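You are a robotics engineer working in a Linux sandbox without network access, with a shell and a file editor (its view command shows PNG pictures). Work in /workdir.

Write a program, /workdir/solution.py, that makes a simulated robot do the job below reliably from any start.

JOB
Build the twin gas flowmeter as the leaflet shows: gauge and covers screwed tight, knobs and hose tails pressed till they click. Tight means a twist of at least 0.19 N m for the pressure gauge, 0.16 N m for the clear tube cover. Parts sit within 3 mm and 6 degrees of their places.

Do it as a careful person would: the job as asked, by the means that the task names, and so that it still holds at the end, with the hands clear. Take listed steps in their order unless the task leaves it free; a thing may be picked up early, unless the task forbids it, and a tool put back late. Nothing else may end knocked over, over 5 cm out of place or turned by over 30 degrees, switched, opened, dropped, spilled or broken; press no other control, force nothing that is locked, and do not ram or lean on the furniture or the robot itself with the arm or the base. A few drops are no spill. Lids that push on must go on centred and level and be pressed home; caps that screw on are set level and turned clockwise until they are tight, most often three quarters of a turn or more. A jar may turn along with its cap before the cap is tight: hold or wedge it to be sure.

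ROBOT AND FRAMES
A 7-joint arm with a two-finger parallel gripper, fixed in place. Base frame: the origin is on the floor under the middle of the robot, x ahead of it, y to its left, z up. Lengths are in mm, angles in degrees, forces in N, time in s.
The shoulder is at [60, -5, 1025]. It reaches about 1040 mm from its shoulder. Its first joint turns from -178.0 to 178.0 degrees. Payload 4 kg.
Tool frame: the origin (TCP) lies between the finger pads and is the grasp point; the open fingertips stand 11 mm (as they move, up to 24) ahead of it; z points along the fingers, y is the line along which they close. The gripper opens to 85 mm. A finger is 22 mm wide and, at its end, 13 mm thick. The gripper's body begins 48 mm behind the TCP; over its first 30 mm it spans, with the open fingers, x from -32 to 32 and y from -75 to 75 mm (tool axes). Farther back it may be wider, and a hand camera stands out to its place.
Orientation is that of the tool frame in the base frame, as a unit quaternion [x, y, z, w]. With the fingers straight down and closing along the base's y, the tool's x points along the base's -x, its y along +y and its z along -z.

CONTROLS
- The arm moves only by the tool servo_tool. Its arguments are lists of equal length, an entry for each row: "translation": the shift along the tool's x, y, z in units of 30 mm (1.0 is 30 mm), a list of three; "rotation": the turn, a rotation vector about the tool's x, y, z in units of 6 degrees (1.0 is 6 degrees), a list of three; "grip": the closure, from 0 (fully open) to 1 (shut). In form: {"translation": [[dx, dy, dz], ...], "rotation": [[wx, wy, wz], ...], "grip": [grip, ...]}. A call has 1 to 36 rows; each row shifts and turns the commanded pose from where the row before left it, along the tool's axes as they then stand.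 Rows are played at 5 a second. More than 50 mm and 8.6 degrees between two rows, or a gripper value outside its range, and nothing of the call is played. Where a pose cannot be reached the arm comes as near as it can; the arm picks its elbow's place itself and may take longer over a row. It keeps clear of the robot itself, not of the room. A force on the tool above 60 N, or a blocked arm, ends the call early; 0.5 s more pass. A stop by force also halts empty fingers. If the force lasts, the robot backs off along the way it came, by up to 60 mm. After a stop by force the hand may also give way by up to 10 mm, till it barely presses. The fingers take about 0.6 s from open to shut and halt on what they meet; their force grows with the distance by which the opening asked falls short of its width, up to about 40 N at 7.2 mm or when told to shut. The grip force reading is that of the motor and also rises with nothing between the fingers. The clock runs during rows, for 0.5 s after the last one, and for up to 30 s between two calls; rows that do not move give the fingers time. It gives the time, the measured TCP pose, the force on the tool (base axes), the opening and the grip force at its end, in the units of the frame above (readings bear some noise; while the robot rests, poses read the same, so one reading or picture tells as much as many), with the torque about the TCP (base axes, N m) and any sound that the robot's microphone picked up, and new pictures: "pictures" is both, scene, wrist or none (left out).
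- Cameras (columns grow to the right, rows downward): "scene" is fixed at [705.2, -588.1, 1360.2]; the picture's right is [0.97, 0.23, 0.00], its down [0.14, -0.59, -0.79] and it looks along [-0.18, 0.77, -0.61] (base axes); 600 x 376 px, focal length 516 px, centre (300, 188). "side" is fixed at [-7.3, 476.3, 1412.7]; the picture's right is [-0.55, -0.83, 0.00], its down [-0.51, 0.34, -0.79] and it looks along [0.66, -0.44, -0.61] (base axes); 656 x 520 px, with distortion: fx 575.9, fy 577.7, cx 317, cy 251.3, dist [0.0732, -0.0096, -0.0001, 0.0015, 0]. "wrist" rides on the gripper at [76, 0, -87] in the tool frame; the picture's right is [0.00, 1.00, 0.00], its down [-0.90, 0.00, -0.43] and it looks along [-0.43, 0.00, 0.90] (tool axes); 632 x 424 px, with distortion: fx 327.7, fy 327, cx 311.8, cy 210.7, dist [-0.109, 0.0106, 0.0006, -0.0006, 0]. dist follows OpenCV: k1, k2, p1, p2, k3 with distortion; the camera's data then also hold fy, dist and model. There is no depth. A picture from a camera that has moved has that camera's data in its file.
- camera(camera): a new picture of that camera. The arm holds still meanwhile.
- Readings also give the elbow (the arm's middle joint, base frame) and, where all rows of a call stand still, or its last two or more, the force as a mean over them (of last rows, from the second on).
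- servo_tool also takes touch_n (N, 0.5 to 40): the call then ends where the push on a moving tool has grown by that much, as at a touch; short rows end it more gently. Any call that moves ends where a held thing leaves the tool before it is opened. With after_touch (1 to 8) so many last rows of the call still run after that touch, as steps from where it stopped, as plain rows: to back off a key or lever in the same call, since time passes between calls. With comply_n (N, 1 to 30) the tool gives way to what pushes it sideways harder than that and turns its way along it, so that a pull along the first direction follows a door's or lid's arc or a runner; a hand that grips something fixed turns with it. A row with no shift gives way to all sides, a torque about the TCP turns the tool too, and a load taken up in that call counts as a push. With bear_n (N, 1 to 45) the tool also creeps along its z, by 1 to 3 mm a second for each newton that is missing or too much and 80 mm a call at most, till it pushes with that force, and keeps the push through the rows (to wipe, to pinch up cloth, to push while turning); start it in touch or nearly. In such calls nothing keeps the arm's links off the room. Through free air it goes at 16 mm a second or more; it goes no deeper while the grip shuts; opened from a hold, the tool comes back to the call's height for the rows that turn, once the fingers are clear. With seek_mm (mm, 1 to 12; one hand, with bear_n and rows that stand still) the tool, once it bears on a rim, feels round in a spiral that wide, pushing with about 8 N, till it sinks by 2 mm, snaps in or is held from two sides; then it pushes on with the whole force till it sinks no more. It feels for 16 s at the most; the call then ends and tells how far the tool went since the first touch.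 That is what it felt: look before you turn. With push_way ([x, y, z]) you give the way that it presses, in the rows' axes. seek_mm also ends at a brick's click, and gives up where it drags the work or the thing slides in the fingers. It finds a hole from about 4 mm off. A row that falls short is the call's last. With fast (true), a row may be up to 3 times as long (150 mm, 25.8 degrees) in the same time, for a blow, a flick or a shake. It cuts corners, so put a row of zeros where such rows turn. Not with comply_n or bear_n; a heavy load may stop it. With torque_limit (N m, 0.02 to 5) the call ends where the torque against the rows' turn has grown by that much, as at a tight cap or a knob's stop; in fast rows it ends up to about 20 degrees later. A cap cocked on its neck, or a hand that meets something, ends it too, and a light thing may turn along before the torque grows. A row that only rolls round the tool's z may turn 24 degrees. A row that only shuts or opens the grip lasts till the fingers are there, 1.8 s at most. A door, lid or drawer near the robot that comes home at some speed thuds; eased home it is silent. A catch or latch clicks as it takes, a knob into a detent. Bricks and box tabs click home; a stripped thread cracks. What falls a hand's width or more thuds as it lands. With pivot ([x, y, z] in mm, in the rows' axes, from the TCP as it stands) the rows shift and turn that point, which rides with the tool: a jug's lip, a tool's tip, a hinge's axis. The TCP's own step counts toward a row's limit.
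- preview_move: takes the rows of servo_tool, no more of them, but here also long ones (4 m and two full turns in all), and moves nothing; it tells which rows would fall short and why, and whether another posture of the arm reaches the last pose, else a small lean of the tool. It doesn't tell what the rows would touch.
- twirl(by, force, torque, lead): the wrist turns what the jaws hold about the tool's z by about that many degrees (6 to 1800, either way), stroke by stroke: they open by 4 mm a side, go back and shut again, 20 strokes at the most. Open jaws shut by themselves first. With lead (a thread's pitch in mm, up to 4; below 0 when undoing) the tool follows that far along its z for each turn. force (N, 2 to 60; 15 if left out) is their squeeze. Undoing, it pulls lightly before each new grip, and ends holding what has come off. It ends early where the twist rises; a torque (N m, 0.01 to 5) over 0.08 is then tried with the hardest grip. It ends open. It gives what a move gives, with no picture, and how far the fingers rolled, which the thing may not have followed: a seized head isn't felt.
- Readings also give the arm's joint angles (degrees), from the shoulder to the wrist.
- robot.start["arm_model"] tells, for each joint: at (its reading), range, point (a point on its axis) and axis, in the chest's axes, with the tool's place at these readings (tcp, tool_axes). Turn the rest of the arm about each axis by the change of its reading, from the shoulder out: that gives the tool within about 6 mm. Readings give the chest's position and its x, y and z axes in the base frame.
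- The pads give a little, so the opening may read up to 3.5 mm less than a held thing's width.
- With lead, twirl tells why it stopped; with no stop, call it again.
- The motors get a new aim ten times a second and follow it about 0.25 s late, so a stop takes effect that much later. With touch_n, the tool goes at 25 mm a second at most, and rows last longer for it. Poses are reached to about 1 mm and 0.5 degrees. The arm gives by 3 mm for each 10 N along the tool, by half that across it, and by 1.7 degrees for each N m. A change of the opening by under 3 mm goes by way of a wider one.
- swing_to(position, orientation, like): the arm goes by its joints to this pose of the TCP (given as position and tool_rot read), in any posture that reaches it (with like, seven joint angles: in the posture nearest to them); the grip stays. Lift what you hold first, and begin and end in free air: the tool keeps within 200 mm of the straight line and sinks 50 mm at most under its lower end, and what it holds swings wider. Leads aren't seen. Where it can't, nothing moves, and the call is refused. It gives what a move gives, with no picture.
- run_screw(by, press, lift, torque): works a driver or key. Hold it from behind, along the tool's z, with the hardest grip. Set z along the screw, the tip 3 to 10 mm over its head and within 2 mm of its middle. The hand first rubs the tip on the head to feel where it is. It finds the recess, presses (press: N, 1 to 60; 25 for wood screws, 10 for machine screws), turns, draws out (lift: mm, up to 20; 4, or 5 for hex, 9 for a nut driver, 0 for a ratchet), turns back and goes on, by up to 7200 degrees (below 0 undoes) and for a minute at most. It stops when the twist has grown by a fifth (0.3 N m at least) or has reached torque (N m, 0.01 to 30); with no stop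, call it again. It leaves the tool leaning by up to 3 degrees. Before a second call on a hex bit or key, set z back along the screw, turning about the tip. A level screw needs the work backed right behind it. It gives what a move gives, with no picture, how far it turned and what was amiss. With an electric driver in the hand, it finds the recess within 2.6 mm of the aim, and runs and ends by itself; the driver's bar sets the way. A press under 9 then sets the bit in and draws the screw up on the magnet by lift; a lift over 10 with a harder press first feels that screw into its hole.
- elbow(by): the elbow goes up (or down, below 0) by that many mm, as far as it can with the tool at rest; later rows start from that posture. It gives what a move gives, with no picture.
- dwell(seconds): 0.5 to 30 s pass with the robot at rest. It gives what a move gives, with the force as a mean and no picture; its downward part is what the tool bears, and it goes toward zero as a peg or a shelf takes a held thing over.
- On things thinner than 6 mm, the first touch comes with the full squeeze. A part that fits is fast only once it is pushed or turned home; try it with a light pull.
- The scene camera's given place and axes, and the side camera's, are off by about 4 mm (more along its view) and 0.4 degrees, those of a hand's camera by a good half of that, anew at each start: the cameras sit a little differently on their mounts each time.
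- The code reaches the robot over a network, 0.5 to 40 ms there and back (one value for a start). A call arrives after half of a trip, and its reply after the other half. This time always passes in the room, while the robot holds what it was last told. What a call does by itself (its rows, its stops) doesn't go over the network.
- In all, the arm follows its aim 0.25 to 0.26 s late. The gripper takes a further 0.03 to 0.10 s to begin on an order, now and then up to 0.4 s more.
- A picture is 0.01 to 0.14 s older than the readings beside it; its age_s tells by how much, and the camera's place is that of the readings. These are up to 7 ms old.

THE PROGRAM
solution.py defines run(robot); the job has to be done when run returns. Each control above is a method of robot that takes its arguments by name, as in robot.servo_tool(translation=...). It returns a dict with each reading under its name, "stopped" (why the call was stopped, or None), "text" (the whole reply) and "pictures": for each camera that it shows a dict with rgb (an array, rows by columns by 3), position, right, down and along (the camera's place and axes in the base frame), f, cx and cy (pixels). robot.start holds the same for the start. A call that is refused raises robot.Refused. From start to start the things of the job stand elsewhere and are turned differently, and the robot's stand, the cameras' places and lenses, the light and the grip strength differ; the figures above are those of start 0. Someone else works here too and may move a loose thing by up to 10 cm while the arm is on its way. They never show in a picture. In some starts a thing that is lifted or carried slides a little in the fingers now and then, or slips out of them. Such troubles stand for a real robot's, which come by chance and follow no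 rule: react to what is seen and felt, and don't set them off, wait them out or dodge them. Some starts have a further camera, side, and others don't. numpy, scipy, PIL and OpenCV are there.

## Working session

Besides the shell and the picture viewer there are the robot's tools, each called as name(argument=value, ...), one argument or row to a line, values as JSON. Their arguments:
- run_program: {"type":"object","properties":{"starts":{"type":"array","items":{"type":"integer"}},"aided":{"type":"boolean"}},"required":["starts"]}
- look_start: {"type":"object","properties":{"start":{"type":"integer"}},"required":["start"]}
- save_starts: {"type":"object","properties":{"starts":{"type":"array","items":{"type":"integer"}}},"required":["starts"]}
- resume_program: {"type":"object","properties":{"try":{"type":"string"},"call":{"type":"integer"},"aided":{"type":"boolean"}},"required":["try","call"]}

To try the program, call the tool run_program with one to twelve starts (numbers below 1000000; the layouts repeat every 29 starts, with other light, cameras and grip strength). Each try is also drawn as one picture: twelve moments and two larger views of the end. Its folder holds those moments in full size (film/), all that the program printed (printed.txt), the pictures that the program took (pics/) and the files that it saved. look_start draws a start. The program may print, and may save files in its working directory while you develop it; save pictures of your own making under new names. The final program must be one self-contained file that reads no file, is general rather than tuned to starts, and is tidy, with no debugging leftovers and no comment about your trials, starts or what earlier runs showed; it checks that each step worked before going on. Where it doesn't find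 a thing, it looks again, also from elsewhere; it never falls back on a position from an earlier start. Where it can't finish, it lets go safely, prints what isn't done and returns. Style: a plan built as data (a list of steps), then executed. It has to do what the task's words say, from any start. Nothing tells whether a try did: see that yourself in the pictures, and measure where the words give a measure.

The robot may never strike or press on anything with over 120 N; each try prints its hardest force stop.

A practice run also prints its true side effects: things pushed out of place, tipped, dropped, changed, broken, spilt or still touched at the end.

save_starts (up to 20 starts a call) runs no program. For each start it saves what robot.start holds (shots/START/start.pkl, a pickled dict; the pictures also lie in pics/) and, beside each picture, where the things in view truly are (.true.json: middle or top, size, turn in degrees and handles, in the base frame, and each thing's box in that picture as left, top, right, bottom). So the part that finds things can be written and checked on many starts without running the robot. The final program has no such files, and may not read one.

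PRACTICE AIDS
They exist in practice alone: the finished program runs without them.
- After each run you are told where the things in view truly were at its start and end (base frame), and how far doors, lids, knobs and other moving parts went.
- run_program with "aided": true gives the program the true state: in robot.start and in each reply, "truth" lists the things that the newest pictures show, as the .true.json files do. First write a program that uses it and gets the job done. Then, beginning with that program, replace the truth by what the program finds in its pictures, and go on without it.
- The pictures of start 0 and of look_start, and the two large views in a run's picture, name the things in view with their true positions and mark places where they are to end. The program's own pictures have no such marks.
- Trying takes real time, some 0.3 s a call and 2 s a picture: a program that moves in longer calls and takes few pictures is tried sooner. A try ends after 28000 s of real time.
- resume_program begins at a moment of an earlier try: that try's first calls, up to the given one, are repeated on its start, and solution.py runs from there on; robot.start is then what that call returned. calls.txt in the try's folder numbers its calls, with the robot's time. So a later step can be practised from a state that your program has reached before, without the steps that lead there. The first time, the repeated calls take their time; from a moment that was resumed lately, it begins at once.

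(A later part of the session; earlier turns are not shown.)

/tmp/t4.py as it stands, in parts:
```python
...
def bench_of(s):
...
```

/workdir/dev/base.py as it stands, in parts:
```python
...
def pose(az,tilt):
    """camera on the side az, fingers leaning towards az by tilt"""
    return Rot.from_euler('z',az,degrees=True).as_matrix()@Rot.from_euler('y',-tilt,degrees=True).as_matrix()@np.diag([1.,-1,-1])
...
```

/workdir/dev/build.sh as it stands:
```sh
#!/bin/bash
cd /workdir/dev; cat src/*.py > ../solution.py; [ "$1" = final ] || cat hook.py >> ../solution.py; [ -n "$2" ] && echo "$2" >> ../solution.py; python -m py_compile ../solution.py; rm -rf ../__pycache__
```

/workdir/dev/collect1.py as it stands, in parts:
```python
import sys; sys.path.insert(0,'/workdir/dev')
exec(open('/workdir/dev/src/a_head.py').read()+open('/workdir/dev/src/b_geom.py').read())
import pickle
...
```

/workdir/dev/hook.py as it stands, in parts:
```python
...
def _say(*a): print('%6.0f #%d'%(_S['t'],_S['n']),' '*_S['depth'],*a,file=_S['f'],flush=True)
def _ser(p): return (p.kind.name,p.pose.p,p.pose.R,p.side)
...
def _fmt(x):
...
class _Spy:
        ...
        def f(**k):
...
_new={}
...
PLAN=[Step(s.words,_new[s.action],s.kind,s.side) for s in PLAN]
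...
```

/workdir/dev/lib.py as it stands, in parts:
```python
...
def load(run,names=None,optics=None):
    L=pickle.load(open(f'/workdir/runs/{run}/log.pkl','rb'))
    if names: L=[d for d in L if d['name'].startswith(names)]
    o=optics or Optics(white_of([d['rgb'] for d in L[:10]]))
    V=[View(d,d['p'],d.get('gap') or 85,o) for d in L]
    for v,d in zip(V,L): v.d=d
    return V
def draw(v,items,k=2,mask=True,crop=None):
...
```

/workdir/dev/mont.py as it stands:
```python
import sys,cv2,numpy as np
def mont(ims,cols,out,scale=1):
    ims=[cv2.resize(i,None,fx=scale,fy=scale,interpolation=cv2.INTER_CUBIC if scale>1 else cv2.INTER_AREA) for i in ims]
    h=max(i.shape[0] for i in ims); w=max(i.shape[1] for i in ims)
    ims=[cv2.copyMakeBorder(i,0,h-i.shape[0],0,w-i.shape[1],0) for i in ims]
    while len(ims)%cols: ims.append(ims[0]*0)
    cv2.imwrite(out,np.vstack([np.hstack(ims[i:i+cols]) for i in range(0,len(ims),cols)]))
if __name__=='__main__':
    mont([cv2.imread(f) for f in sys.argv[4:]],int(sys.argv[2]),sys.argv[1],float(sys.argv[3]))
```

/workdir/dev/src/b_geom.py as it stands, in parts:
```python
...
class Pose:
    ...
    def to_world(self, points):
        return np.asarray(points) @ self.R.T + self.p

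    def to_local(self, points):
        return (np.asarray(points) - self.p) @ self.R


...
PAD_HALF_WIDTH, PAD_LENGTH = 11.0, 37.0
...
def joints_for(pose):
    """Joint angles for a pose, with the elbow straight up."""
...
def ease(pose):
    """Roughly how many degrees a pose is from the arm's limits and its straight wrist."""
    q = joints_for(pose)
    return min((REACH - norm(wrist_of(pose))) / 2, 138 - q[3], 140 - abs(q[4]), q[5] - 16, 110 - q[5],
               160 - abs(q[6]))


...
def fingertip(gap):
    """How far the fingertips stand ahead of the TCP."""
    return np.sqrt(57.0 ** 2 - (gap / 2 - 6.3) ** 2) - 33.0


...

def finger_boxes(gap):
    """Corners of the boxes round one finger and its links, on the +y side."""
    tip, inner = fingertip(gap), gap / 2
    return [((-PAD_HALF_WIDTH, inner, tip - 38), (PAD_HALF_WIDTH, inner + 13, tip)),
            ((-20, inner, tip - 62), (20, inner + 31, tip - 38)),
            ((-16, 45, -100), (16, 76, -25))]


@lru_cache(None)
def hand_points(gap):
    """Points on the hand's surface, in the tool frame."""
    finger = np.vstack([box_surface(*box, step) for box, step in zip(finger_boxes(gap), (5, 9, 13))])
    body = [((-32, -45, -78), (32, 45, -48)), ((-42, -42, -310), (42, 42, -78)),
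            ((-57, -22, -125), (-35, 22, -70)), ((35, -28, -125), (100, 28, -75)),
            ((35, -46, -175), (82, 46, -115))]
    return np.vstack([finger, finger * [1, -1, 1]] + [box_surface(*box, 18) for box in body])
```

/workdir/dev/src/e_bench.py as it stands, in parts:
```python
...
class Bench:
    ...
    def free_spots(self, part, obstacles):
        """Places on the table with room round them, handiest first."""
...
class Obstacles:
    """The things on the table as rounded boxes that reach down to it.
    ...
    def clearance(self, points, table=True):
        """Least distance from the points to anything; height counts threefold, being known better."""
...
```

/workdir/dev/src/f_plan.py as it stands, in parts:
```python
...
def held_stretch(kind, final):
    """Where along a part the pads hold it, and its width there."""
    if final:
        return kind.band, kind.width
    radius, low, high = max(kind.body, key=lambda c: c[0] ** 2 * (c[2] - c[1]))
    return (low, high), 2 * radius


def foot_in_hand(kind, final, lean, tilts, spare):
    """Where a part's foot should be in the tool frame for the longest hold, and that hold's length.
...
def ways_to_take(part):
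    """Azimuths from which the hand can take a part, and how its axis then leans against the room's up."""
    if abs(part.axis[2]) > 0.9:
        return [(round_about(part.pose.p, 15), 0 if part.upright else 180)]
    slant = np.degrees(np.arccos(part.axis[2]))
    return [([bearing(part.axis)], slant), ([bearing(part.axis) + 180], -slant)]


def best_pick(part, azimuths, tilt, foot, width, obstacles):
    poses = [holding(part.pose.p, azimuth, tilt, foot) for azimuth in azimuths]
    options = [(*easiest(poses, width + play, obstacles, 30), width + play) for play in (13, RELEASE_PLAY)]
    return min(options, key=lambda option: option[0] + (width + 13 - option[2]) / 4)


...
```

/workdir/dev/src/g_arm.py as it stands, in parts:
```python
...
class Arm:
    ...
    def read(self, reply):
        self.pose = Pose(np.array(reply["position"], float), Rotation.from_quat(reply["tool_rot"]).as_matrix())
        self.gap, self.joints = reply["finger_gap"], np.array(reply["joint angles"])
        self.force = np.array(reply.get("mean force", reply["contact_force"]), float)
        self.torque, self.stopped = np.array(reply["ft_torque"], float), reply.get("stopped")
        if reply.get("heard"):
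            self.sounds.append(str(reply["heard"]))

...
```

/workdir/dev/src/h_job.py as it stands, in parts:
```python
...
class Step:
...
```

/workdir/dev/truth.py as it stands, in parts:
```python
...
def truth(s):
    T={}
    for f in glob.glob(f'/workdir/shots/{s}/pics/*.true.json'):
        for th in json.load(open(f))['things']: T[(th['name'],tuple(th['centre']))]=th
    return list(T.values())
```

```bash
cd /workdir; cat dev/src/h_job.py dev/hook.py dev/lib.py dev/truth.py /tmp/t4.py
```

```text
# ---------------------------------------------------------------- the work

PITCH = 1.5
SURE, LIKELY = 0.42, 0.15       # outline scores: a part is there, or the place is worth a closer look
SURVEY = [(560, azimuth, 90, 15) for azimuth in range(-6, 80, 14)] + [(700, azimuth, 0, 30) for azimuth in (48, 28, 8)]
SECOND_SURVEY = ([(760, azimuth, 0, 30) for azimuth in range(-20, 90, 18)]
                 + [(480, azimuth, -90, 15) for azimuth in range(90, -30, -20)])


def survey_pose(radius, azimuth, side, tilt):
    R = attitude(azimuth + side, tilt)
    return Pose(lifted((SHOULDER + radius * heading(azimuth))[:2], TABLE + 430) - R @ CAMERA_AT, R)


class Job:
    def __init__(self, robot):
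        self.arm, self.bench = Arm(robot), Bench()
        self.held = None        # the part in the hand, posed in the tool frame

    # -- looking

    def sweep(self, stations):
        views = []
        for station in stations:
            pose = survey_pose(*station)
            if not views:
                self.arm.opening = FULL_GAP
                self.arm.move(within_reach(self.arm.pose.raised(max(0, pose.p[2] - self.arm.pose.p[2]))))
                self.arm.swing(pose)
            else:
                self.arm.follow(between(self.arm.pose, pose) + [pose])
                self.arm.straighten()
            views.append(self.arm.look())
        return views

    def look_at(self, target, wish, distance=165, **options):
        pose = viewpoint(self.bench, target, wish, distance, **options)
        self.arm.travel(pose, Obstacles(self.bench), opening=FULL_GAP)
        return self.arm.look()

    def survey(self, *_):
        """Finds the block, the tray, the leaflet and the parts, and learns the camera's mount on the block."""
        bench, views = self.bench, []
        for stations in (SURVEY, SECOND_SURVEY):
            views += self.sweep(stations)
            self.arm.optics.white = white_of([view.rgb for view in views[:7]])
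            bench.block, bench.leaflet = find_block(views), find_leaflet(views)
            if bench.block and bench.leaflet:
                break
        if not bench.block:
            raise Setback("the block is not in sight")
        self.calibrate(views)
        bench.tray, bench.parts = find_tray(views), []
        self.add_parts(views, STANDING)
        views += self.views_of_block()
        self.calibrate(views)
        bench.tray, bench.parts = find_tray(views), []
        self.find_missing(views)
        bench.firm = [part.pose.p for part in bench.parts] + [
            pose.to_world([sx * x, sy * y, 0]) for pose, x, y, _ in bench.slabs() for sx, sy in product((1, -1), (1, -1))]
        if bench.leaflet:
            face, half = bench.leaflet
            foot = face.p - face.R[:, 1] * (face.p[2] - TABLE) / face.R[2, 1]
            bench.firm += [foot + side * half * face.R[:, 0] for side in (1, -1)]

    def views_of_block(self):
        middle = self.bench.block.to_world([0, 0, 40])
        radial = bearing(middle - SHOULDER)
        wishes = ((100, 10, 200), (50, 10, 240), (0, 0, 200), (0, 45, 210), (-50, 10, 240), (-100, 10, 200))
        return [self.look_at(middle, attitude(radial + side, tilt), distance) for side, tilt, distance in wishes]

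    def calibrate(self, views):
        bench = self.bench
        bench.block = adjust(views, block_outline, bench.block, (5, 5, 0, 0, 0, 3, 2, 2, 2, 0.3, 0.3, 0.3),
                             windows=(5, 4, 3, 2, 1.5, 1.5))
        if agreement(views, block_outline, bench.block)[0] < 0.5:
            raise Setback("the block does not match its pictures")

    def add_parts(self, views, stances):
        """Adds the missing parts that are plain in the views, and gives the doubtful ones, best first."""
        bench, doubtful = self.bench, []
        found = [fit for kind in bench.missing() for fit in bench.candidates(views, kind, stances)]
        for part, score in sorted(found, key=lambda fit: -fit[1]):
            if score > LIKELY and part.kind in bench.missing() and bench.has_room_for(part):
                (bench.parts if score > SURE and part.kind is not STOPPER else doubtful).append(part)
        return doubtful

    def find_missing(self, views=None):
        """Accounts for every part, looking closer and from elsewhere as needed."""
        bench = self.bench
        for stations in (SURVEY, SECOND_SURVEY):
            if not bench.missing():
                return
            views = views or self.sweep(stations)
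            self.add_parts(views, STANDING)
            doubtful = self.add_parts(views, STANDING + FALLEN)
            for part in doubtful[:10]:
                if part.kind in bench.missing() and bench.has_room_for(part):
                    bench.parts.append(part)
                    if not self.study(part):
                        bench.parts.remove(part)
            views = None

    def study(self, part):
        """Tells from two sides whether a part is there and how it rests."""
        wish = attitude(bearing(part.middle - SHOULDER), 15)
        first = self.look_at(part.middle, wish, subject=part)
        views = [first, self.look_at(part.middle, wish, subject=part, unlike=first.tool)]
        xy = part.middle[:2]
        found, score = recognise(views, part.kind, xy, self.bench.ground(xy), STANDING + FALLEN, 8, part.kind.height / 2)
        part.pose = found.pose
        return score > 0.3

    def sight(self, part, wish):
        """Takes a close look at a loose part just before it is taken."""
        view = self.look_at(part.at(part.kind.mark), wish, subject=part)
        pose, _ = best_match([view], part_outline(part.kind), [part.pose], 4)
        found, score = settle([view], Part(part.kind, pose))
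        if score < 0.3 or colour_of([view], found) < 0.1:
            self.bench.parts.remove(part)
            raise Setback(f"the {part.kind.name} is no longer where it was")
        part.pose = found.pose

    # -- handling

    def load_points(self):
        return self.held.pose.to_world(np.vstack([circle(r, z * UP, 6)[0] for r, _, high in self.held.kind.body
                                                  for z in np.arange(high, -1, -high / 4)]))

    def take(self, part, plan):
        """Looks at a part, plans with `plan` how to move it, and closes the fingers on it."""
        arm, transfer = self.arm, plan()
        if transfer:
            self.sight(part, transfer.pick.R)
            transfer = plan()
        if not transfer:
            return None
        pick = transfer.pick
        arm.travel(pick.raised(part.kind.height + 12 if part.kind.height < 30 else 35), Obstacles(self.bench),
                   opening=transfer.opening)
        if not arm.glide(np.zeros(3), pick.p, (15, 6, 2, 0), 5):
            raise Setback(f"the fingers met something beside the {part.kind.name}")
        arm.set_fingers(0)
        if not -3.5 < arm.gap - transfer.width < 3:
            arm.set_fingers(transfer.opening)
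            self.bench.parts.remove(part)
            raise Setback(f"the fingers did not close on the {part.kind.name}")
        axis = unit(arm.pose.R.T @ part.axis * [1, 0, 1])
        middle = arm.pose.to_local(part.at(part.kind.mark)) * [1, 0, 1]
        self.held = Part(part.kind, Pose(middle - part.kind.mark * axis, frame_along(axis)))
        self.bench.parts.remove(part)
        arm.shift((8 + part.kind.sunk) * UP, 6)
        return transfer

    def carry(self, goal):
        self.arm.travel(goal, Obstacles(self.bench), self.load_points())
        self.check_hold()

    def check_hold(self):
        if self.arm.gap < 0.6 * held_stretch(self.held.kind, True)[1]:
            raise Setback(f"the {self.held.kind.name} slipped out of the fingers")
        view = self.arm.look()
        self.measure_hold(view)

    def measure_hold(self, view):
        pass

    def let_go(self, width):
        """Opens the fingers round the held part, which then belongs to the bench again."""
        arm, held = self.arm, self.held
        arm.set_fingers(width + RELEASE_PLAY)
        part = Part(held.kind, Pose(arm.pose.to_world(held.pose.p), arm.pose.R @ held.pose.R))
        self.held = None
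        arm.shift(30 * UP, 8)
        self.bench.parts.append(part)
        return part

    def turn_over(self, part):
        """Puts a part down elsewhere: upright if that can be done, else on its side in a handier direction."""
        for slants in ((0,), (90, -90)):
            transfer = self.take(part, lambda: plan_turning(self.bench, part, slants))
            if transfer:
                break
        else:
            raise Setback(f"the {part.kind.name} cannot be reached")
        self.carry(transfer.place.raised(20))
        self.arm.glide(np.zeros(3), transfer.place.p, (5, -3), 2)
        part = self.let_go(transfer.width + 6)
        if not self.study(part):
            self.bench.parts.remove(part)
            raise Setback(f"the {part.kind.name} did not stay where it was put")
        return part

    def bring(self, kind, side):
        """Takes a loose part of a kind, standing it up first if need be, and holds it over its seat."""
        bench = self.bench
        self.find_missing()
        if not bench.loose(kind):
            raise Setback(f"no loose {kind.name} is in sight")
        part = max(bench.loose(kind), key=lambda p: p.upright * 500 + norm(p.pose.p - bench.seat(kind, -side))
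                   - norm(p.pose.p - bench.seat(kind, side)))
        for _ in range(5):
            transfer = self.take(part, lambda: plan_fitting(bench, part, side)) if part.upright else None
            if transfer:
                break
            part = self.turn_over(part)
        else:
            raise Setback(f"the {kind.name} cannot be brought to the block")
        mouth = self.mouth(kind, side)
        over = mouth + (approach_height(kind) - kind.travel) * UP
        self.carry(self.presenting(over, transfer.place))
        return transfer, mouth

    def presenting(self, foot, like):
        """The pose, turned like another, that has the held part upright with its foot at `foot`."""
        axis = self.held.axis
        return holding(foot, bearing(like.R[:, 1]) + 90, np.degrees(np.arctan2(axis[0], -axis[2])), self.held.pose.p)

    def mouth(self, kind, side):
        """Where a part's foot first meets its seat."""
        mouth = self.bench.seat(kind, side) + kind.travel * UP
        if kind in (FLOAT, STOPPER):
            tube = next(part for part in self.bench.parts if part.kind is TUBE and part.side == side)
            mouth[:2] = tube.at(TUBE.height)[:2]
        return mouth

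    def foot(self):
        return self.arm.pose.to_world(self.held.pose.p)

    def enter(self, mouth, depth, touch):
        """Lowers the held part into its seat by `depth`, feeling round if it lands on the rim."""
        arm = self.arm
        ring = [radius * heading(azimuth) for radius, step in ((1.0, 60), (2.0, 40)) for azimuth in range(0, 360, step)]
        heights = (9, 6, 3.5, 1.5)
        for offset in [np.zeros(3)] + ring:
            if arm.glide(self.held.pose.p, mouth + offset, heights, touch):
                arm.shift((mouth[2] - depth - self.foot()[2]) * UP, 2, touch_n=touch)
            if self.foot()[2] < mouth[2] - min(3, depth - 1.5):
                return
            arm.shift(4 * UP, 4)
            heights = (3, 1.5)
        raise Setback(f"the {self.held.kind.name} does not go in")

    def confirm(self, part, side):
        """Looks whether a part sits in its place, and notes it as fitted."""
        kind, bench = part.kind, self.bench
        part.pose = Pose(bench.seat(kind, side), np.eye(3))
        view = self.look_at(part.at(kind.mark), self.arm.pose.R, subject=part, slant=22)
        if kind is TUBE:
            second = self.look_at(part.at(kind.mark), self.arm.pose.R, subject=part, unlike=view.tool)
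        part.side = side

    def push_in(self, kind, side):
        """Presses a part into or onto its seat."""
        arm = self.arm
        transfer, mouth = self.bring(kind, side)
        arm.sounds.clear()
        self.enter(mouth, kind.travel + 3, 4)
        arm.shift((mouth[2] - kind.travel - 10 - self.foot()[2]) * UP, 2, touch_n=11)
        self.confirm(self.let_go(kind.width), side)

    def drop_in(self, kind, side):
        """Sets a float into the mouth of its tube and lets it slide down."""
        transfer, mouth = self.bring(kind, side)
        self.enter(mouth, kind.pad_floor - 1.5, 2.5)
        self.confirm(self.let_go(kind.width), side)

    def screw_on(self, kind, side):
        """Sets a part on its thread and turns it clockwise, stroke by stroke, until it is tight."""
        arm = self.arm
        transfer, mouth = self.bring(kind, side)
        coarse = np.arange(approach_height(kind) - kind.travel - 25, 12, -25)
        if arm.glide(self.held.pose.p, mouth, [*coarse, 10, 7, 4.5, 2], 3):
            arm.shift(-8 * UP, 2, touch_n=3)
        low, high = transfer.sweep
        angle, turned = 0, 0
        start = self.presenting(lifted(mouth[:2], self.foot()[2]), transfer.place)
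        while turned < 360 * (kind.travel / PITCH + 3):
            arm.shift(-1.5 * UP, 2)
            swept = np.linspace(0, angle - low, 2 + int((angle - low) / 7))[1:]
            if not arm.follow([arm.pose.turned(-a, mouth).raised(-PITCH * a / 360) for a in swept], torque_limit=0.12):
                if self.tighten(mouth):
                    break
            done = angle - (bearing(arm.pose.R[:, 1]) - bearing(start.R[:, 1]) - low + 90) % 360 - low + 90
            turned, angle = turned + done, angle - done
            self.ease_off()
            arm.set_fingers(kind.width + RELEASE_PLAY + 2)
            level = start.raised(-min(PITCH * turned / 360, kind.travel))
            back = [level.turned(a, mouth) for a in np.linspace(angle, high, 2 + int((high - angle) / 7.5))]
            arm.follow(back)
            arm.move(back[-1])
            arm.set_fingers(0)
            angle = high
        else:
            raise Setback(f"the {kind.name} does not get tight")
        self.confirm(self.let_go(kind.width), side)

    def ease_off(self):
        pass

    def tighten(self, centre):
        """Creeps on clockwise; tells whether the torque has stayed well above what counts as tight."""
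        arm, twist, firm = self.arm, self.held.kind.twist, 0
        for _ in range(14):
            arm.move(arm.pose.turned(-1.5, centre), rest=2)
            torque = arm.torque[2] + np.cross(arm.pose.p - centre, arm.force)[2] / 1000
            firm = firm + 1 if torque > twist + 0.08 else 0
            if firm >= 3 or torque > 2.6 * twist:
                return True
        return False

    def stand_clear(self):
        self.arm.move(within_reach(self.arm.pose.raised(max(0, TABLE + 300 - self.arm.pose.p[2]))))


@dataclass(frozen=True)
class Step:
    words: str
    action: callable
    kind: Kind = None
    side: int = 1


PLAN = [Step("find the block and the parts", Job.survey),
        Step("screw the pressure gauge tight", Job.screw_on, GAUGE)] + [
    Step(words.format(which), action, kind, side)
    for words, action, kind in (("press the {} valve knob till it clicks", Job.push_in, KNOB),
                                ("press the {} hose tail till it clicks", Job.push_in, TAIL),
                                ("seat the {} seal cup", Job.push_in, CUP),
                                ("stand the {} scale tube in its cup", Job.push_in, TUBE),
                                ("drop the {} float into its tube", Job.drop_in, FLOAT),
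                                ("put the stopper on the {} tube", Job.push_in, STOPPER),
                                ("screw the {} tube cover tight", Job.screw_on, COVER))
    for which, side in (("left", -1), ("right", 1))]


def run(robot):
    job = Job(robot)
    for step in PLAN:
        for attempt in range(3):
            try:
                step.action(job, step.kind, step.side)
                break
            except Setback as setback:
                print(f"{step.words}: {setback}")
                job.held = None
                job.stand_clear()
        else:
            return
    job.stand_clear()

# ---- dev hook
import pickle as _pk, time as _tm, traceback as _tb
np.set_printoptions(suppress=True,linewidth=220,precision=2)
_LOG=[]; _S=dict(truth=[],tag='',depth=0,f=open('log.txt','w'),t=0,n=0)
_NAMES={'rubber seal cup':CUP,'scale tube':TUBE,'red float':FLOAT,'white tube stopper':STOPPER,'pressure gauge':GAUGE,'clear tube cover':COVER,'green valve knob':KNOB,'brass hose tail':TAIL}
def _say(*a): print('%6.0f #%d'%(_S['t'],_S['n']),' '*_S['depth'],*a,file=_S['f'],flush=True)
def _ser(p): return (p.kind.name,p.pose.p,p.pose.R,p.side)
def _true(kind,mid):
    C=[t for t in _S['truth'] if _NAMES.get(t['name']) is kind]
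    if not C: return ''
    t=min(C,key=lambda t:norm(mid-t['centre'])); return 'err %s tilt %s'%((mid-t['centre']).round(1),t['tilt'])
def _fmt(x):
    if isinstance(x,Part): return '<%s %s ax%s %s>'%(x.kind.name,x.pose.p.round(1),x.axis.round(2),_true(x.kind,x.middle))
    if isinstance(x,Kind): return x.name
    if isinstance(x,Pose): return 'P%s az%.0f t%.0f'%(x.p.round(1),bearing(x.R[:,1])+90,np.degrees(np.arcsin(x.R[2,0])))
    if isinstance(x,Transfer): return 'T(%s -> %s open %s sweep %s)'%(_fmt(x.pick),_fmt(x.place),x.opening,np.array(x.sweep))
    if isinstance(x,(tuple,list)): return '['+' '.join(_fmt(y) for y in x[:6])+']'
    if isinstance(x,(np.ndarray,float)): return str(np.round(x,2)) if np.size(x)<8 else '..'
    if isinstance(x,(int,str,bool,np.bool_)) or x is None: return str(x)
    return '.'
def _wrap(owner,name,after=None):
    f=owner[name] if isinstance(owner,dict) else getattr(owner,name)
    def g(*a,**k):
        old=_S['tag']; _S['tag']=old+'/'+name; _S['depth']+=1; t=_tm.process_time()
        try:
            r=f(*a,**k); _say(name,' '.join(s for s in map(_fmt,a) if s!='.'),'=>',_fmt(r),after(*a) if after else '','(%.0fs)'%(_tm.process_time()-t)); return r
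        except Setback as e: _say(name,'SETBACK',e); raise
        finally: _S['tag']=old; _S['depth']-=1
    if isinstance(owner,dict): owner[name]=g
    else: setattr(owner,name,g)
    return g
class _Spy:
    def __init__(s,r): s.r=r; s.start=r.start; s.Refused=r.Refused
    def __getattr__(s,n):
        def f(**k):
            o=getattr(s.r,n)(**k); _S['n']+=1; _S['t']=o.get('t',_S['t'])
            if n=='camera':
                T=o.get('truth') or []; _S['truth']=T['things'] if isinstance(T,dict) else T; j=_S['job']; a=j.arm
                d=dict(o['pictures']['wrist']); d.update(p=a.pose.p,R=a.pose.R,gap=a.gap,truth=_S['truth'],name=_S['tag'],mount=a.optics.mount.copy(),n=_S['n'],
                    held=j.held and _ser(j.held),parts=[_ser(p) for p in j.bench.parts],block=j.bench.block and (j.bench.block.p,j.bench.block.R)); _LOG.append(d)
            elif n!='servo_tool' or o['stopped'] or o.get('heard') or any(w in _S['tag'] for w in('enter','tighten')) or _S['tag'].endswith(('screw_on','push_in','screw_on/glide')):
                j=_S['job']; P=Pose(np.array(o['position']),Rotation.from_quat(o['tool_rot']).as_matrix())
                _say('  .',n[:5],'foot' if j.held else 'tcp',(P.to_world(j.held.pose.p) if j.held else P.p).round(1),'az%.0f'%(bearing(P.R[:,1])+90),'F',o['contact_force'],'Tz',o['ft_torque'][2],'gap',o['finger_gap'],'q',np.array(o['joint angles'])[[2,4,5,6]].astype(int),o.get('heard') or '',(o['stopped'] or '')[:70])
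            return o
        return f
_init=Job.__init__
def _i(s,r): _S['job']=s; _init(s,r)
Job.__init__=_i
def _cal(j,*a):
    T=[t for d in _LOG for t in d['truth'] if t['name']=='gas block']; b=j.bench.block
    return 'mount %s'%j.arm.optics.mount+(' err %s'%(b.p+4.5*b.R[:,1]-T[0]['centre'])[:2] if T else '')
_after=dict(calibrate=_cal,find_missing=lambda j,*a:'missing %s'%[k.name for k in j.bench.missing()],check_hold=lambda j,*a:j.held and _true(j.held.kind,j.arm.pose.to_world(j.held.middle)),enter=lambda j,m,*a:'foot-mouth %s'%(j.foot()-m))
_new={}
for _n in [n for n,f in vars(Job).items() if callable(f) and n[0]!='_' and n not in('foot','load_points','presenting','mouth','look_at','ease_off','carry')]: _f=getattr(Job,_n); _new[_f]=_wrap(Job,_n,_after.get(_n))
for _n in ('plan_fitting','plan_turning'): _wrap(globals(),_n)
PLAN=[Step(s.words,_new[s.action],s.kind,s.side) for s in PLAN]
_run=run
def run(robot):
    try: _run(_Spy(robot))
    except Exception: print(_tb.format_exc()[-900:]); _say(_tb.format_exc())
    finally: _pk.dump(_LOG,open('log.pkl','wb'))
import glob,pickle,sys,time
sys.path.insert(0,'/workdir/dev')
for f in sorted(glob.glob('/workdir/dev/src/*.py')): exec(compile(open(f).read(),f,'exec'))
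from mont import mont
np.set_printoptions(suppress=True,linewidth=200,precision=2)
NAMES={'rubber seal cup':CUP,'scale tube':TUBE,'red float':FLOAT,'white tube stopper':STOPPER,'pressure gauge':GAUGE,'clear tube cover':COVER,'green valve knob':KNOB,'brass hose tail':TAIL}
def load(run,names=None,optics=None):
    L=pickle.load(open(f'/workdir/runs/{run}/log.pkl','rb'))
    if names: L=[d for d in L if d['name'].startswith(names)]
    o=optics or Optics(white_of([d['rgb'] for d in L[:10]]))
    V=[View(d,d['p'],d.get('gap') or 85,o) for d in L]
    for v,d in zip(V,L): v.d=d
    return V
def draw(v,items,k=2,mask=True,crop=None):
    im=v.rgb[...,::-1].copy()
    if mask: im[cv2.morphologyEx(v.open_sight,cv2.MORPH_GRADIENT,np.ones((2,2),np.uint8))>0]=(255,0,255)
    im=cv2.resize(im,None,fx=k,fy=k,interpolation=cv2.INTER_CUBIC)
    for outline,pose in items:
        for u in traced(v,outline,pose)[1]: cv2.circle(im,tuple(((u+.5)*k-.5).round().astype(int).tolist()),1,(0,255,0),-1)
    if crop is not None:
        c,h=crop; u=(v.project(c)*k).clip(0,[632*k,424*k]).round().astype(int); h=int(h*k); im=cv2.copyMakeBorder(im,h,h,h,h,0)[u[1]:u[1]+2*h,u[0]:u[0]+2*h]
    return im
def true_block(T):
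    b=[t for t in T if t['name']=='gas block'][0]; R=turn('z',b['yaw']); return Pose(np.array([*b['centre'][:2],TABLE])-4.5*R[:,1],R)
import json,pickle,glob
def truth(s):
    T={}
    for f in glob.glob(f'/workdir/shots/{s}/pics/*.true.json'):
        for th in json.load(open(f))['things']: T[(th['name'],tuple(th['centre']))]=th
    return list(T.values())
import sys; sys.path.insert(0,'/workdir/dev')
from lib import *
from truth import truth
def f(x): return 'az%.0f t%.0f'%((bearing(x.R[:,1])+90-bearing(x.p-SHOULDER)+180)%360-180,np.degrees(np.arcsin(x.R[2,0])))
def bench_of(s):
    T=truth(s); tu=[t for t in T if 'scale' in t['name']]; R=turn('z',tu[0]['yaw']); c=lifted(np.mean([t['centre'][:2] for t in tu],0),740.)-98*R[:,1]
    b=Bench(true_block(T),(Pose(c,R),np.array([135,130.])))
    for t in T:
        if t['name'] in NAMES:
            k=NAMES[t['name']]; ax=UP if t['tilt']==0 else -UP if t['tilt']>150 else heading(t['yaw']+LY); xy=np.array(t['centre'][:2])
            b.parts.append(Part(k,resting(k,ax,xy,b.ground(xy)-k.sunk,k.height/2)))
    b.firm=[p.pose.p for p in b.parts]+[pose.to_world([sx*x,sy*y,0]) for pose,x,y,_ in b.slabs() for sx,sy in product((1,-1),(1,-1))]
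    n=-R[:,1]*cos(30)+UP*.5; al=unit(np.cross(UP,n)); b.leaflet=(Pose(c+R[:,1]*150+R[:,0]*120,np.array([al,np.cross(n,al),n]).T),230) if s in(5,18) else None
    return b
LY=0
if __name__=='__main__':
  for s in map(int,sys.argv[1:]):
    b=bench_of(s); o=[]; t=time.time()
    for st in PLAN[1:]:
        p=b.loose(st.kind)[0]
        while not p.upright:
            tr=plan_turning(b,p,(0,)) or plan_turning(b,p,(90,-90))
            if not tr: o.append('TURN FAIL'); break
            h=Pose(tr.pick.to_local(p.pose.p),tr.pick.R.T@p.pose.R); p.pose=Pose(tr.place.to_world(h.p),tr.place.R@h.R); o.append('turn(%s>%s %s)'%(f(tr.pick),f(tr.place),p.pose.p.round()))
        tr=plan_fitting(b,p,st.side)
        o.append(st.kind.name[-5:]+(':FAIL' if not tr else ':%s%s%s'%(f(tr.place)[f(tr.place).index('t'):],'n' if tr.opening<tr.width+10 else '',' sw%d'%(tr.sweep[1]-tr.sweep[0]) if st.kind.twist else '')))
        p.pose=Pose(b.seat(st.kind,st.side),np.eye(3)); p.side=st.side
    print(s,'r%.0f'%norm((b.block.p-SHOULDER)[:2]),' '.join(o),round(time.time()-t),flush=True)
```

View /workdir/start0/pics/000_side.png

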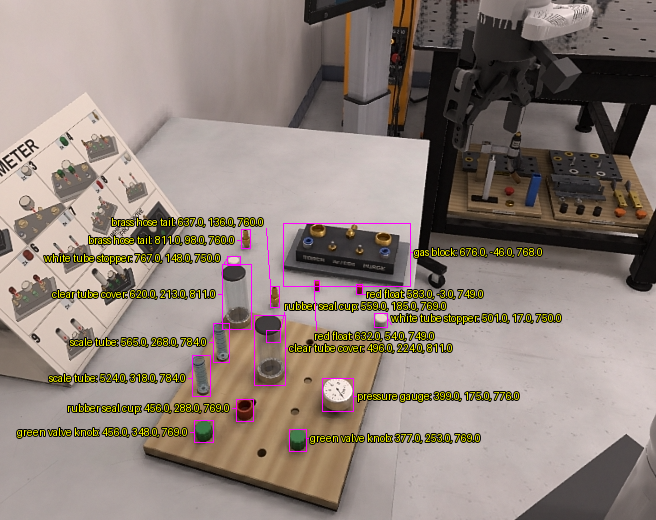

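```bash
cd /workdir; ls v | head -80; ls runs; ls shots; python - <<'E'
import sys; sys.path.insert(0,'dev')
from truth import truth
for t in truth(4): print({k:v for k,v in t.items() if k not in ('box',)})
E
```

```text
a.png
b.png
m0.png
m1.png
m2.png
m3.png
002_start1
004_start0
005_start0
006_start0
007_start6
008_start0
009_start0
010_start0
011_start16
011_start18
011_start25
011_start4
011_start5
011_start7
0
1
10
11
12
13
14
15
16
17
18
19
2
20
21
22
23
24
25
26
27
28
3
4
5
6
7
8
9
{'name': 'gas block', 'centre': [656.0, 30.0, 768.0], 'size': [220.0, 129.0, 56.0], 'yaw': -30.0, 'tilt': 0, 'foot_top_z': [740.0, 796.0]}
{'name': 'rubber seal cup', 'centre': [455.0, 479.0, 769.0], 'size': [23.0, 23.0, 19.0], 'yaw': -21.0, 'tilt': 0, 'foot_top_z': [760.0, 779.0]}
{'name': 'scale tube', 'centre': [516.0, 448.0, 784.0], 'size': [16.0, 16.0, 80.0], 'yaw': -45.0, 'tilt': 0, 'foot_top_z': [744.0, 824.0]}
{'name': 'red float', 'centre': [513.0, 132.0, 749.0], 'size': [10.0, 10.0, 18.0], 'yaw': -46.0, 'tilt': 0, 'foot_top_z': [740.0, 758.0]}
{'name': 'white tube stopper', 'centre': [366.0, 224.0, 750.0], 'size': [21.0, 21.0, 20.0], 'yaw': 133.0, 'tilt': 0, 'foot_top_z': [740.0, 760.0]}
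{'name': 'rubber seal cup', 'centre': [450.0, 250.0, 769.0], 'size': [23.0, 23.0, 19.0], 'yaw': -121.0, 'tilt': 0, 'foot_top_z': [760.0, 779.0]}
{'name': 'scale tube', 'centre': [561.0, 403.0, 784.0], 'size': [16.0, 16.0, 80.0], 'yaw': -45.0, 'tilt': 0, 'foot_top_z': [744.0, 824.0]}
{'name': 'red float', 'centre': [532.0, 200.0, 749.0], 'size': [10.0, 10.0, 18.0], 'yaw': -19.0, 'tilt': 0, 'foot_top_z': [740.0, 758.0]}
{'name': 'white tube stopper', 'centre': [418.0, 202.0, 750.0], 'size': [21.0, 21.0, 20.0], 'yaw': -38.0, 'tilt': 90, 'foot_top_z': [738.0, 763.0]}
{'name': 'pressure gauge', 'centre': [407.0, 293.0, 776.0], 'size': [42.0, 42.0, 32.0], 'yaw': -45.0, 'tilt': 0, 'foot_top_z': [760.0, 792.0]}
{'name': 'clear tube cover', 'centre': [475.0, 332.0, 811.0], 'size': [39.0, 39.0, 103.0], 'yaw': -6.0, 'tilt': 0, 'foot_top_z': [760.0, 863.0]}
{'name': 'green valve knob', 'centre': [342.0, 394.0, 769.0], 'size': [22.0, 22.0, 18.0], 'yaw': 53.0, 'tilt': 0, 'foot_top_z': [760.0, 778.0]}
{'name': 'brass hose tail', 'centre': [466.0, 116.0, 760.0], 'size': [15.0, 17.0, 41.0], 'yaw': 102.0, 'tilt': 0, 'foot_top_z': [740.0, 781.0]}
{'name': 'clear tube cover', 'centre': [572.0, 347.0, 811.0], 'size': [39.0, 39.0, 103.0], 'yaw': 26.0, 'tilt': 0, 'foot_top_z': [760.0, 863.0]}
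{'name': 'green valve knob', 'centre': [441.0, 424.0, 769.0], 'size': [22.0, 22.0, 18.0], 'yaw': -108.0, 'tilt': 0, 'foot_top_z': [760.0, 778.0]}
{'name': 'brass hose tail', 'centre': [495.0, 574.0, 760.0], 'size': [15.0, 17.0, 41.0], 'yaw': 160.0, 'tilt': 0, 'foot_top_z': [740.0, 781.0]}
```

```bash
cd /workdir; cat > /tmp/t5.py <<'E'
import sys; sys.path.insert(0,'/tmp')
from t4 import *
b=bench_of(4)
p=[p for p in b.parts if not p.upright][0]; print(p.pose.p,p.axis)
ob=Obstacles(b,p); kind=p.kind; width=held_stretch(kind,False)[1]
for (az,slant),tilt in product(ways_to_take(p),range(-40,61,10)):
    lean=tilt+slant; after=(lean+180)%360-180
    if -42<after<62:
        foot,hold=foot_in_hand(kind,False,lean,[tilt,after],0)
        c,pick,op=best_pick(p,az,tilt,foot,width,ob)
        print(az,slant,tilt,after,foot,hold,c,ease(pick),ob.clearance(pick.to_world(hand_points(width+7))),joints_for(pick))
print(len(b.free_spots(p,ob)))
E
python /tmp/t5.py
```

```text
[410.28 208.03 750.4 ] [ 0.79 -0.62  0.  ]
[np.float64(-38.0)] 90.0 -40 50.0 [-8.57  0.   30.72] 8.041337392948984 inf 40.99997040180979 -13.770371557795542 [  7.49  55.94   0.    88.31 -29.4   69.   -26.51]
[np.float64(-38.0)] 90.0 -30 60.0 [-11.95   0.    28.25] 9.699999999999996 inf 42.21908343586518 -13.833941940460363 [ 11.24  49.99   0.    95.35 -26.46  58.22 -30.45]
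[np.float64(142.0)] -90.0 50 -40.0 [ 5.87  0.   31.92] 8.319880005069912 inf 4.1722243855077465 -14.143050156705215 [  4.57  62.7    0.    80.76 -31.79  79.6  155.83]
[np.float64(142.0)] -90.0 60 -30.0 [ 2.9  0.  32.3] 9.142116167511356 inf 3.069871402769678 -18.077282290641165 [  2.44  69.94   0.    72.89 -34.18  89.99 156.93]Traceback (most recent call last):
  File "/tmp/t5.py", line 12, in <module>
    print(len(b.free_spots(p,ob)))
              ~~~~~~~~~~~~^^^^^^
  File "/workdir/dev/src/e_bench.py", line 183, in free_spots
    hull = cv2.convexHull(np.array(self.firm, np.float32)[:, :2])
cv2.error: OpenCV(4.12.0) /io/opencv/modules/imgproc/src/convhull.cpp:143: error: (-215:Assertion failed) total >= 0 && (depth == CV_32F || depth == CV_32S) in function 'convexHull'
```

```bash
cd /workdir; python - <<'E'
import re
p='dev/src/b_geom.py'; s=open(p).read()
old=s[s.index('def finger_boxes'):s.index('@lru_cache(None)\ndef hand_points')]
new='''def finger_boxes(gap):
    """Corners of the boxes round one finger and its links, on the +y side."""
    tip, inner = fingertip(gap), gap / 2
    joint = np.array([0, inner + 25.6, tip - 50])
    knuckle = np.array([0, 55 + gap / 10, -63 - gap / 3.6])
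    link = [joint + (knuckle - joint) * share for share in (0.2, 0.45, 0.7, 0.95)]
    return [((-PAD_HALF_WIDTH, inner, tip - 38), (PAD_HALF_WIDTH, inner + 13, tip)),
            ((-20, inner, tip - 62), (20, inner + 31, tip - 38))] + [(at - (15, 9, 9), at + (15, 9, 9)) for at in link]


'''
s=s.replace(old,new).replace('zip(finger_boxes(gap), (5, 9, 13))','zip(finger_boxes(gap), (5, 9, 15, 15, 15, 15))')
open(p,'w').write(s)
p='dev/src/e_bench.py'; s=open(p).read()
s=s.replace('cv2.convexHull(np.array(self.firm, np.float32)[:, :2])','cv2.convexHull(np.float32([point[:2] for point in self.firm]))')
open(p,'w').write(s)
E
cat >> /tmp/t5.py <<'E'
pk=best_pick(p,[-38.],-40,np.array([-8.57,0,30.72]),width,ob)[1]
H=hand_points(width+7); c=np.array([ob.clearance(pk.to_world(h[None])) for h in H]); i=np.argsort(c)[:8]; print(np.c_[H[i],pk.to_world(H[i]),c[i]]); print(b.tray[0].to_local(p.middle))
E
python /tmp/t5.py; python - <<'E'
import sys; sys.path.insert(0,'/workdir/dev')
from lib import *
V=load('011_start4'); V2=load('008_start0')
print(len(V),[ (v.d['name'],v.gap) for v in V2][:40])
vs=[V[1],V[2]]+[v for v in V2 if v.gap<50][:2]
cv2.imwrite('/workdir/v/a.png',np.vstack([np.hstack([draw(v,[],1) for v in vs[:2]]),np.hstack([draw(v,[],1) for v in (vs[2:]+vs)[:2]])]))
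E
```

```text
[410.28 208.03 750.4 ] [ 0.79 -0.62  0.  ]
[np.float64(-38.0)] 90.0 -40 50.0 [-8.57  0.   30.72] 8.041337392948984 inf 40.99997040180979 -13.770371557795542 [  7.49  55.94   0.    88.31 -29.4   69.   -26.51]
[np.float64(-38.0)] 90.0 -30 60.0 [-11.95   0.    28.25] 9.699999999999996 inf 42.21908343586518 -13.833941940460363 [ 11.24  49.99   0.    95.35 -26.46  58.22 -30.45]
[np.float64(142.0)] -90.0 50 -40.0 [ 5.87  0.   31.92] 8.319880005069912 inf 4.1722243855077465 -14.143050156705215 [  4.57  62.7    0.    80.76 -31.79  79.6  155.83]
[np.float64(142.0)] -90.0 60 -30.0 [ 2.9  0.  32.3] 9.142116167511356 inf 3.069871402769678 -18.077282290641165 [  2.44  69.94   0.    72.89 -34.18  89.99 156.93]
41
[[ 11.   -26.9    9.24 449.53 211.5  754.27 -13.77]
 [ 11.   -26.9   13.99 447.13 213.38 750.64 -13.4 ]
 [ 11.   -26.9   18.74 444.72 215.26 747.   -13.03]
 [  6.6  -26.9   13.99 444.47 215.46 753.46 -12.99]
 [ 11.   -26.9   23.49 442.31 217.14 743.36 -12.65]
 [  6.6  -26.9   18.74 442.06 217.34 749.83 -12.62]
 [  6.6  -26.9   23.49 439.66 219.22 746.19 -12.24]
 [  2.2  -26.9   18.74 439.41 219.41 752.65 -12.2 ]]
[  72.83 -145.24   10.4 ]
11 [('held', 85), ('over', 85), ('x', 85), ('left', 85), ('held', 85), ('over', 85), ('left', 85), ('held', 85), ('over', 85), ('left', 85)]
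```

View /workdir/v/a.png

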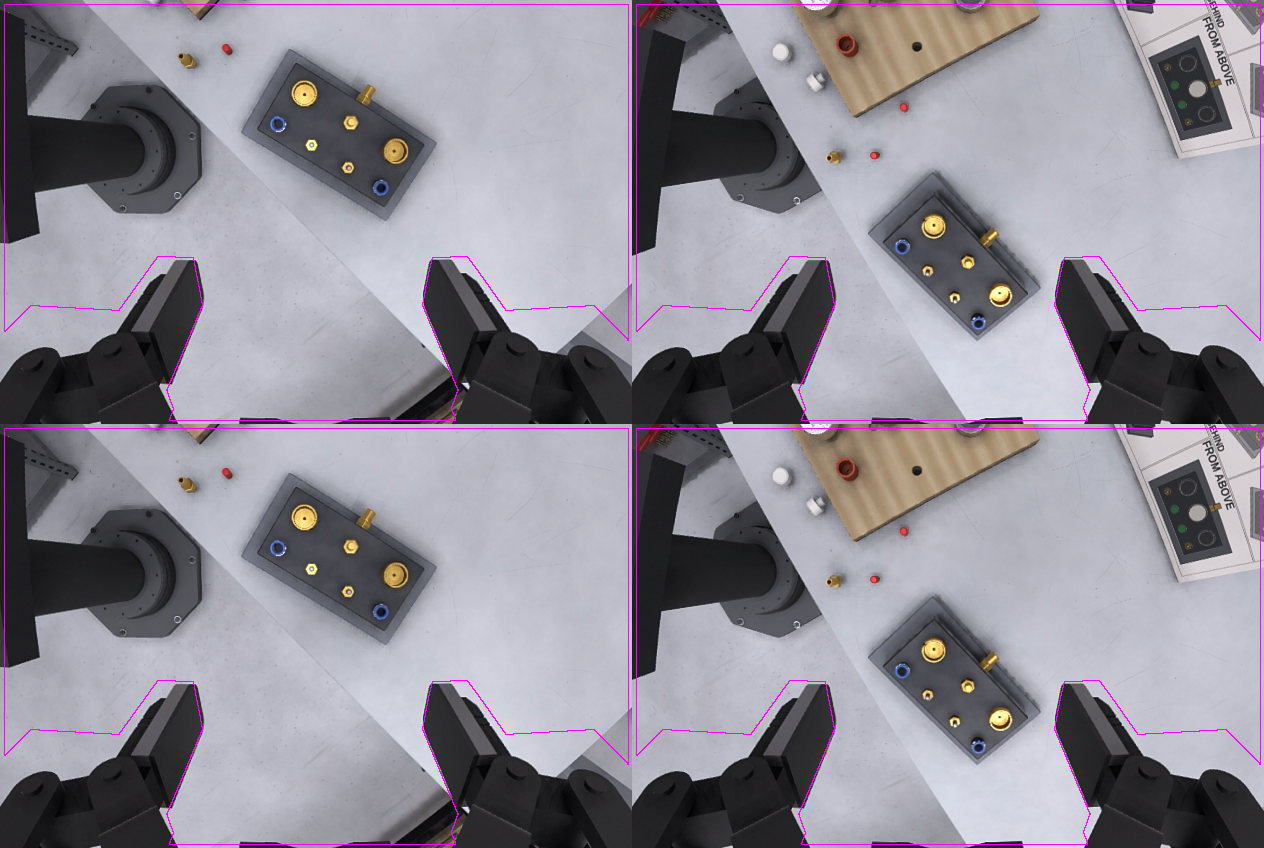

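```bash
cd /workdir; cat >> dev/hook.py <<'E'
_sv=_new[[f for f in _new if f.__name__=='survey'][0]]
def _sv2(j,*a):
    try: _sv(j,*a)
    finally:
        b=j.bench; t=lambda P:P and (P.p,P.R)
        _pk.dump(dict(block=t(b.block),tray=b.tray and (t(b.tray[0]),b.tray[1]),leaflet=b.leaflet and (t(b.leaflet[0]),b.leaflet[1]),parts=[_ser(p) for p in b.parts],firm=b.firm),open('bench.pkl','wb'))
        for p in b.parts: _S['truth']=[t for d in _LOG for t in d['truth']]; _say('   part',_fmt(p))
PLAN[0]=Step(PLAN[0].words,_sv2)
E
dev/build.sh
```

```text
(no output)
```

run_program(
  starts=[0],
  aided=true,
)

```text
start 0: the program ran to its end; ended at 1373 s after 725 calls; force stops 0; side effects: none; picture: runs/012_start0/film.png
truly, at the start (base frame, mm): gas block middle [676.0, -46.0, 768.0], turned -136.0 degrees; rubber seal cup middle [559.0, 185.0, 769.0], turned -60.0 degrees; scale tube middle [524.0, 318.0, 784.0], turned -51.0 degrees; red float middle [583.0, -3.0, 749.0], turned -136.0 degrees; white tube stopper middle [501.0, 17.0, 750.0], turned 44.0 degrees; rubber seal cup middle [456.0, 288.0, 769.0], turned 7.0 degrees; scale tube middle [565.0, 268.0, 784.0], turned -51.0 degrees; red float middle [632.0, 54.0, 749.0], turned 154.0 degrees; white tube stopper middle [767.0, 148.0, 750.0], turned 28.0 degrees; pressure gauge middle [399.0, 175.0, 776.0], turned -51.0 degrees; clear tube cover middle [496.0, 224.0, 811.0], turned -4.0 degrees; green valve knob middle [456.0, 348.0, 769.0], turned 176.0 degrees; brass hose tail middle [637.0, 136.0, 760.0], turned 123.0 degrees; clear tube cover middle [620.0, 213.0, 811.0], turned -9.0 degrees; green valve knob middle [377.0, 253.0, 769.0], turned 146.0 degrees; brass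 hose tail middle [811.0, 98.0, 760.0], turned -95.0 degrees
truly, at the end (base frame, mm): gas block middle [676.0, -46.0, 768.0], turned -136.0 degrees; rubber seal cup middle [730.0, -13.0, 788.0], turned -67.0 degrees; scale tube middle [640.0, -99.0, 823.0], turned -95.0 degrees; red float middle [640.0, -99.0, 812.0], turned -143.0 degrees; white tube stopper middle [640.0, -98.0, 865.0], turned 31.0 degrees; rubber seal cup middle [640.0, -99.0, 788.0], turned 23.0 degrees; scale tube middle [730.0, -13.0, 823.0], turned -67.0 degrees; red float middle [729.0, -13.0, 812.0], turned 153.0 degrees; white tube stopper middle [730.0, -12.0, 865.0], turned 14.0 degrees; pressure gauge middle [685.0, -56.0, 803.0], turned -77.0 degrees; clear tube cover middle [640.0, -99.0, 831.0], turned -33.0 degrees; green valve knob middle [672.0, -6.0, 794.0], turned 89.0 degrees; brass hose tail middle [604.0, -72.0, 802.0], turned 58.0 degrees; clear tube cover middle [730.0, -13.0, 831.0], turned -25.0 degrees; green valve knob middle [636.0, -41.0, 794.0], turned 103.0 degrees; brass hose tail middle [705.0, 25.0, 802.0], turned -101.0 degrees
```

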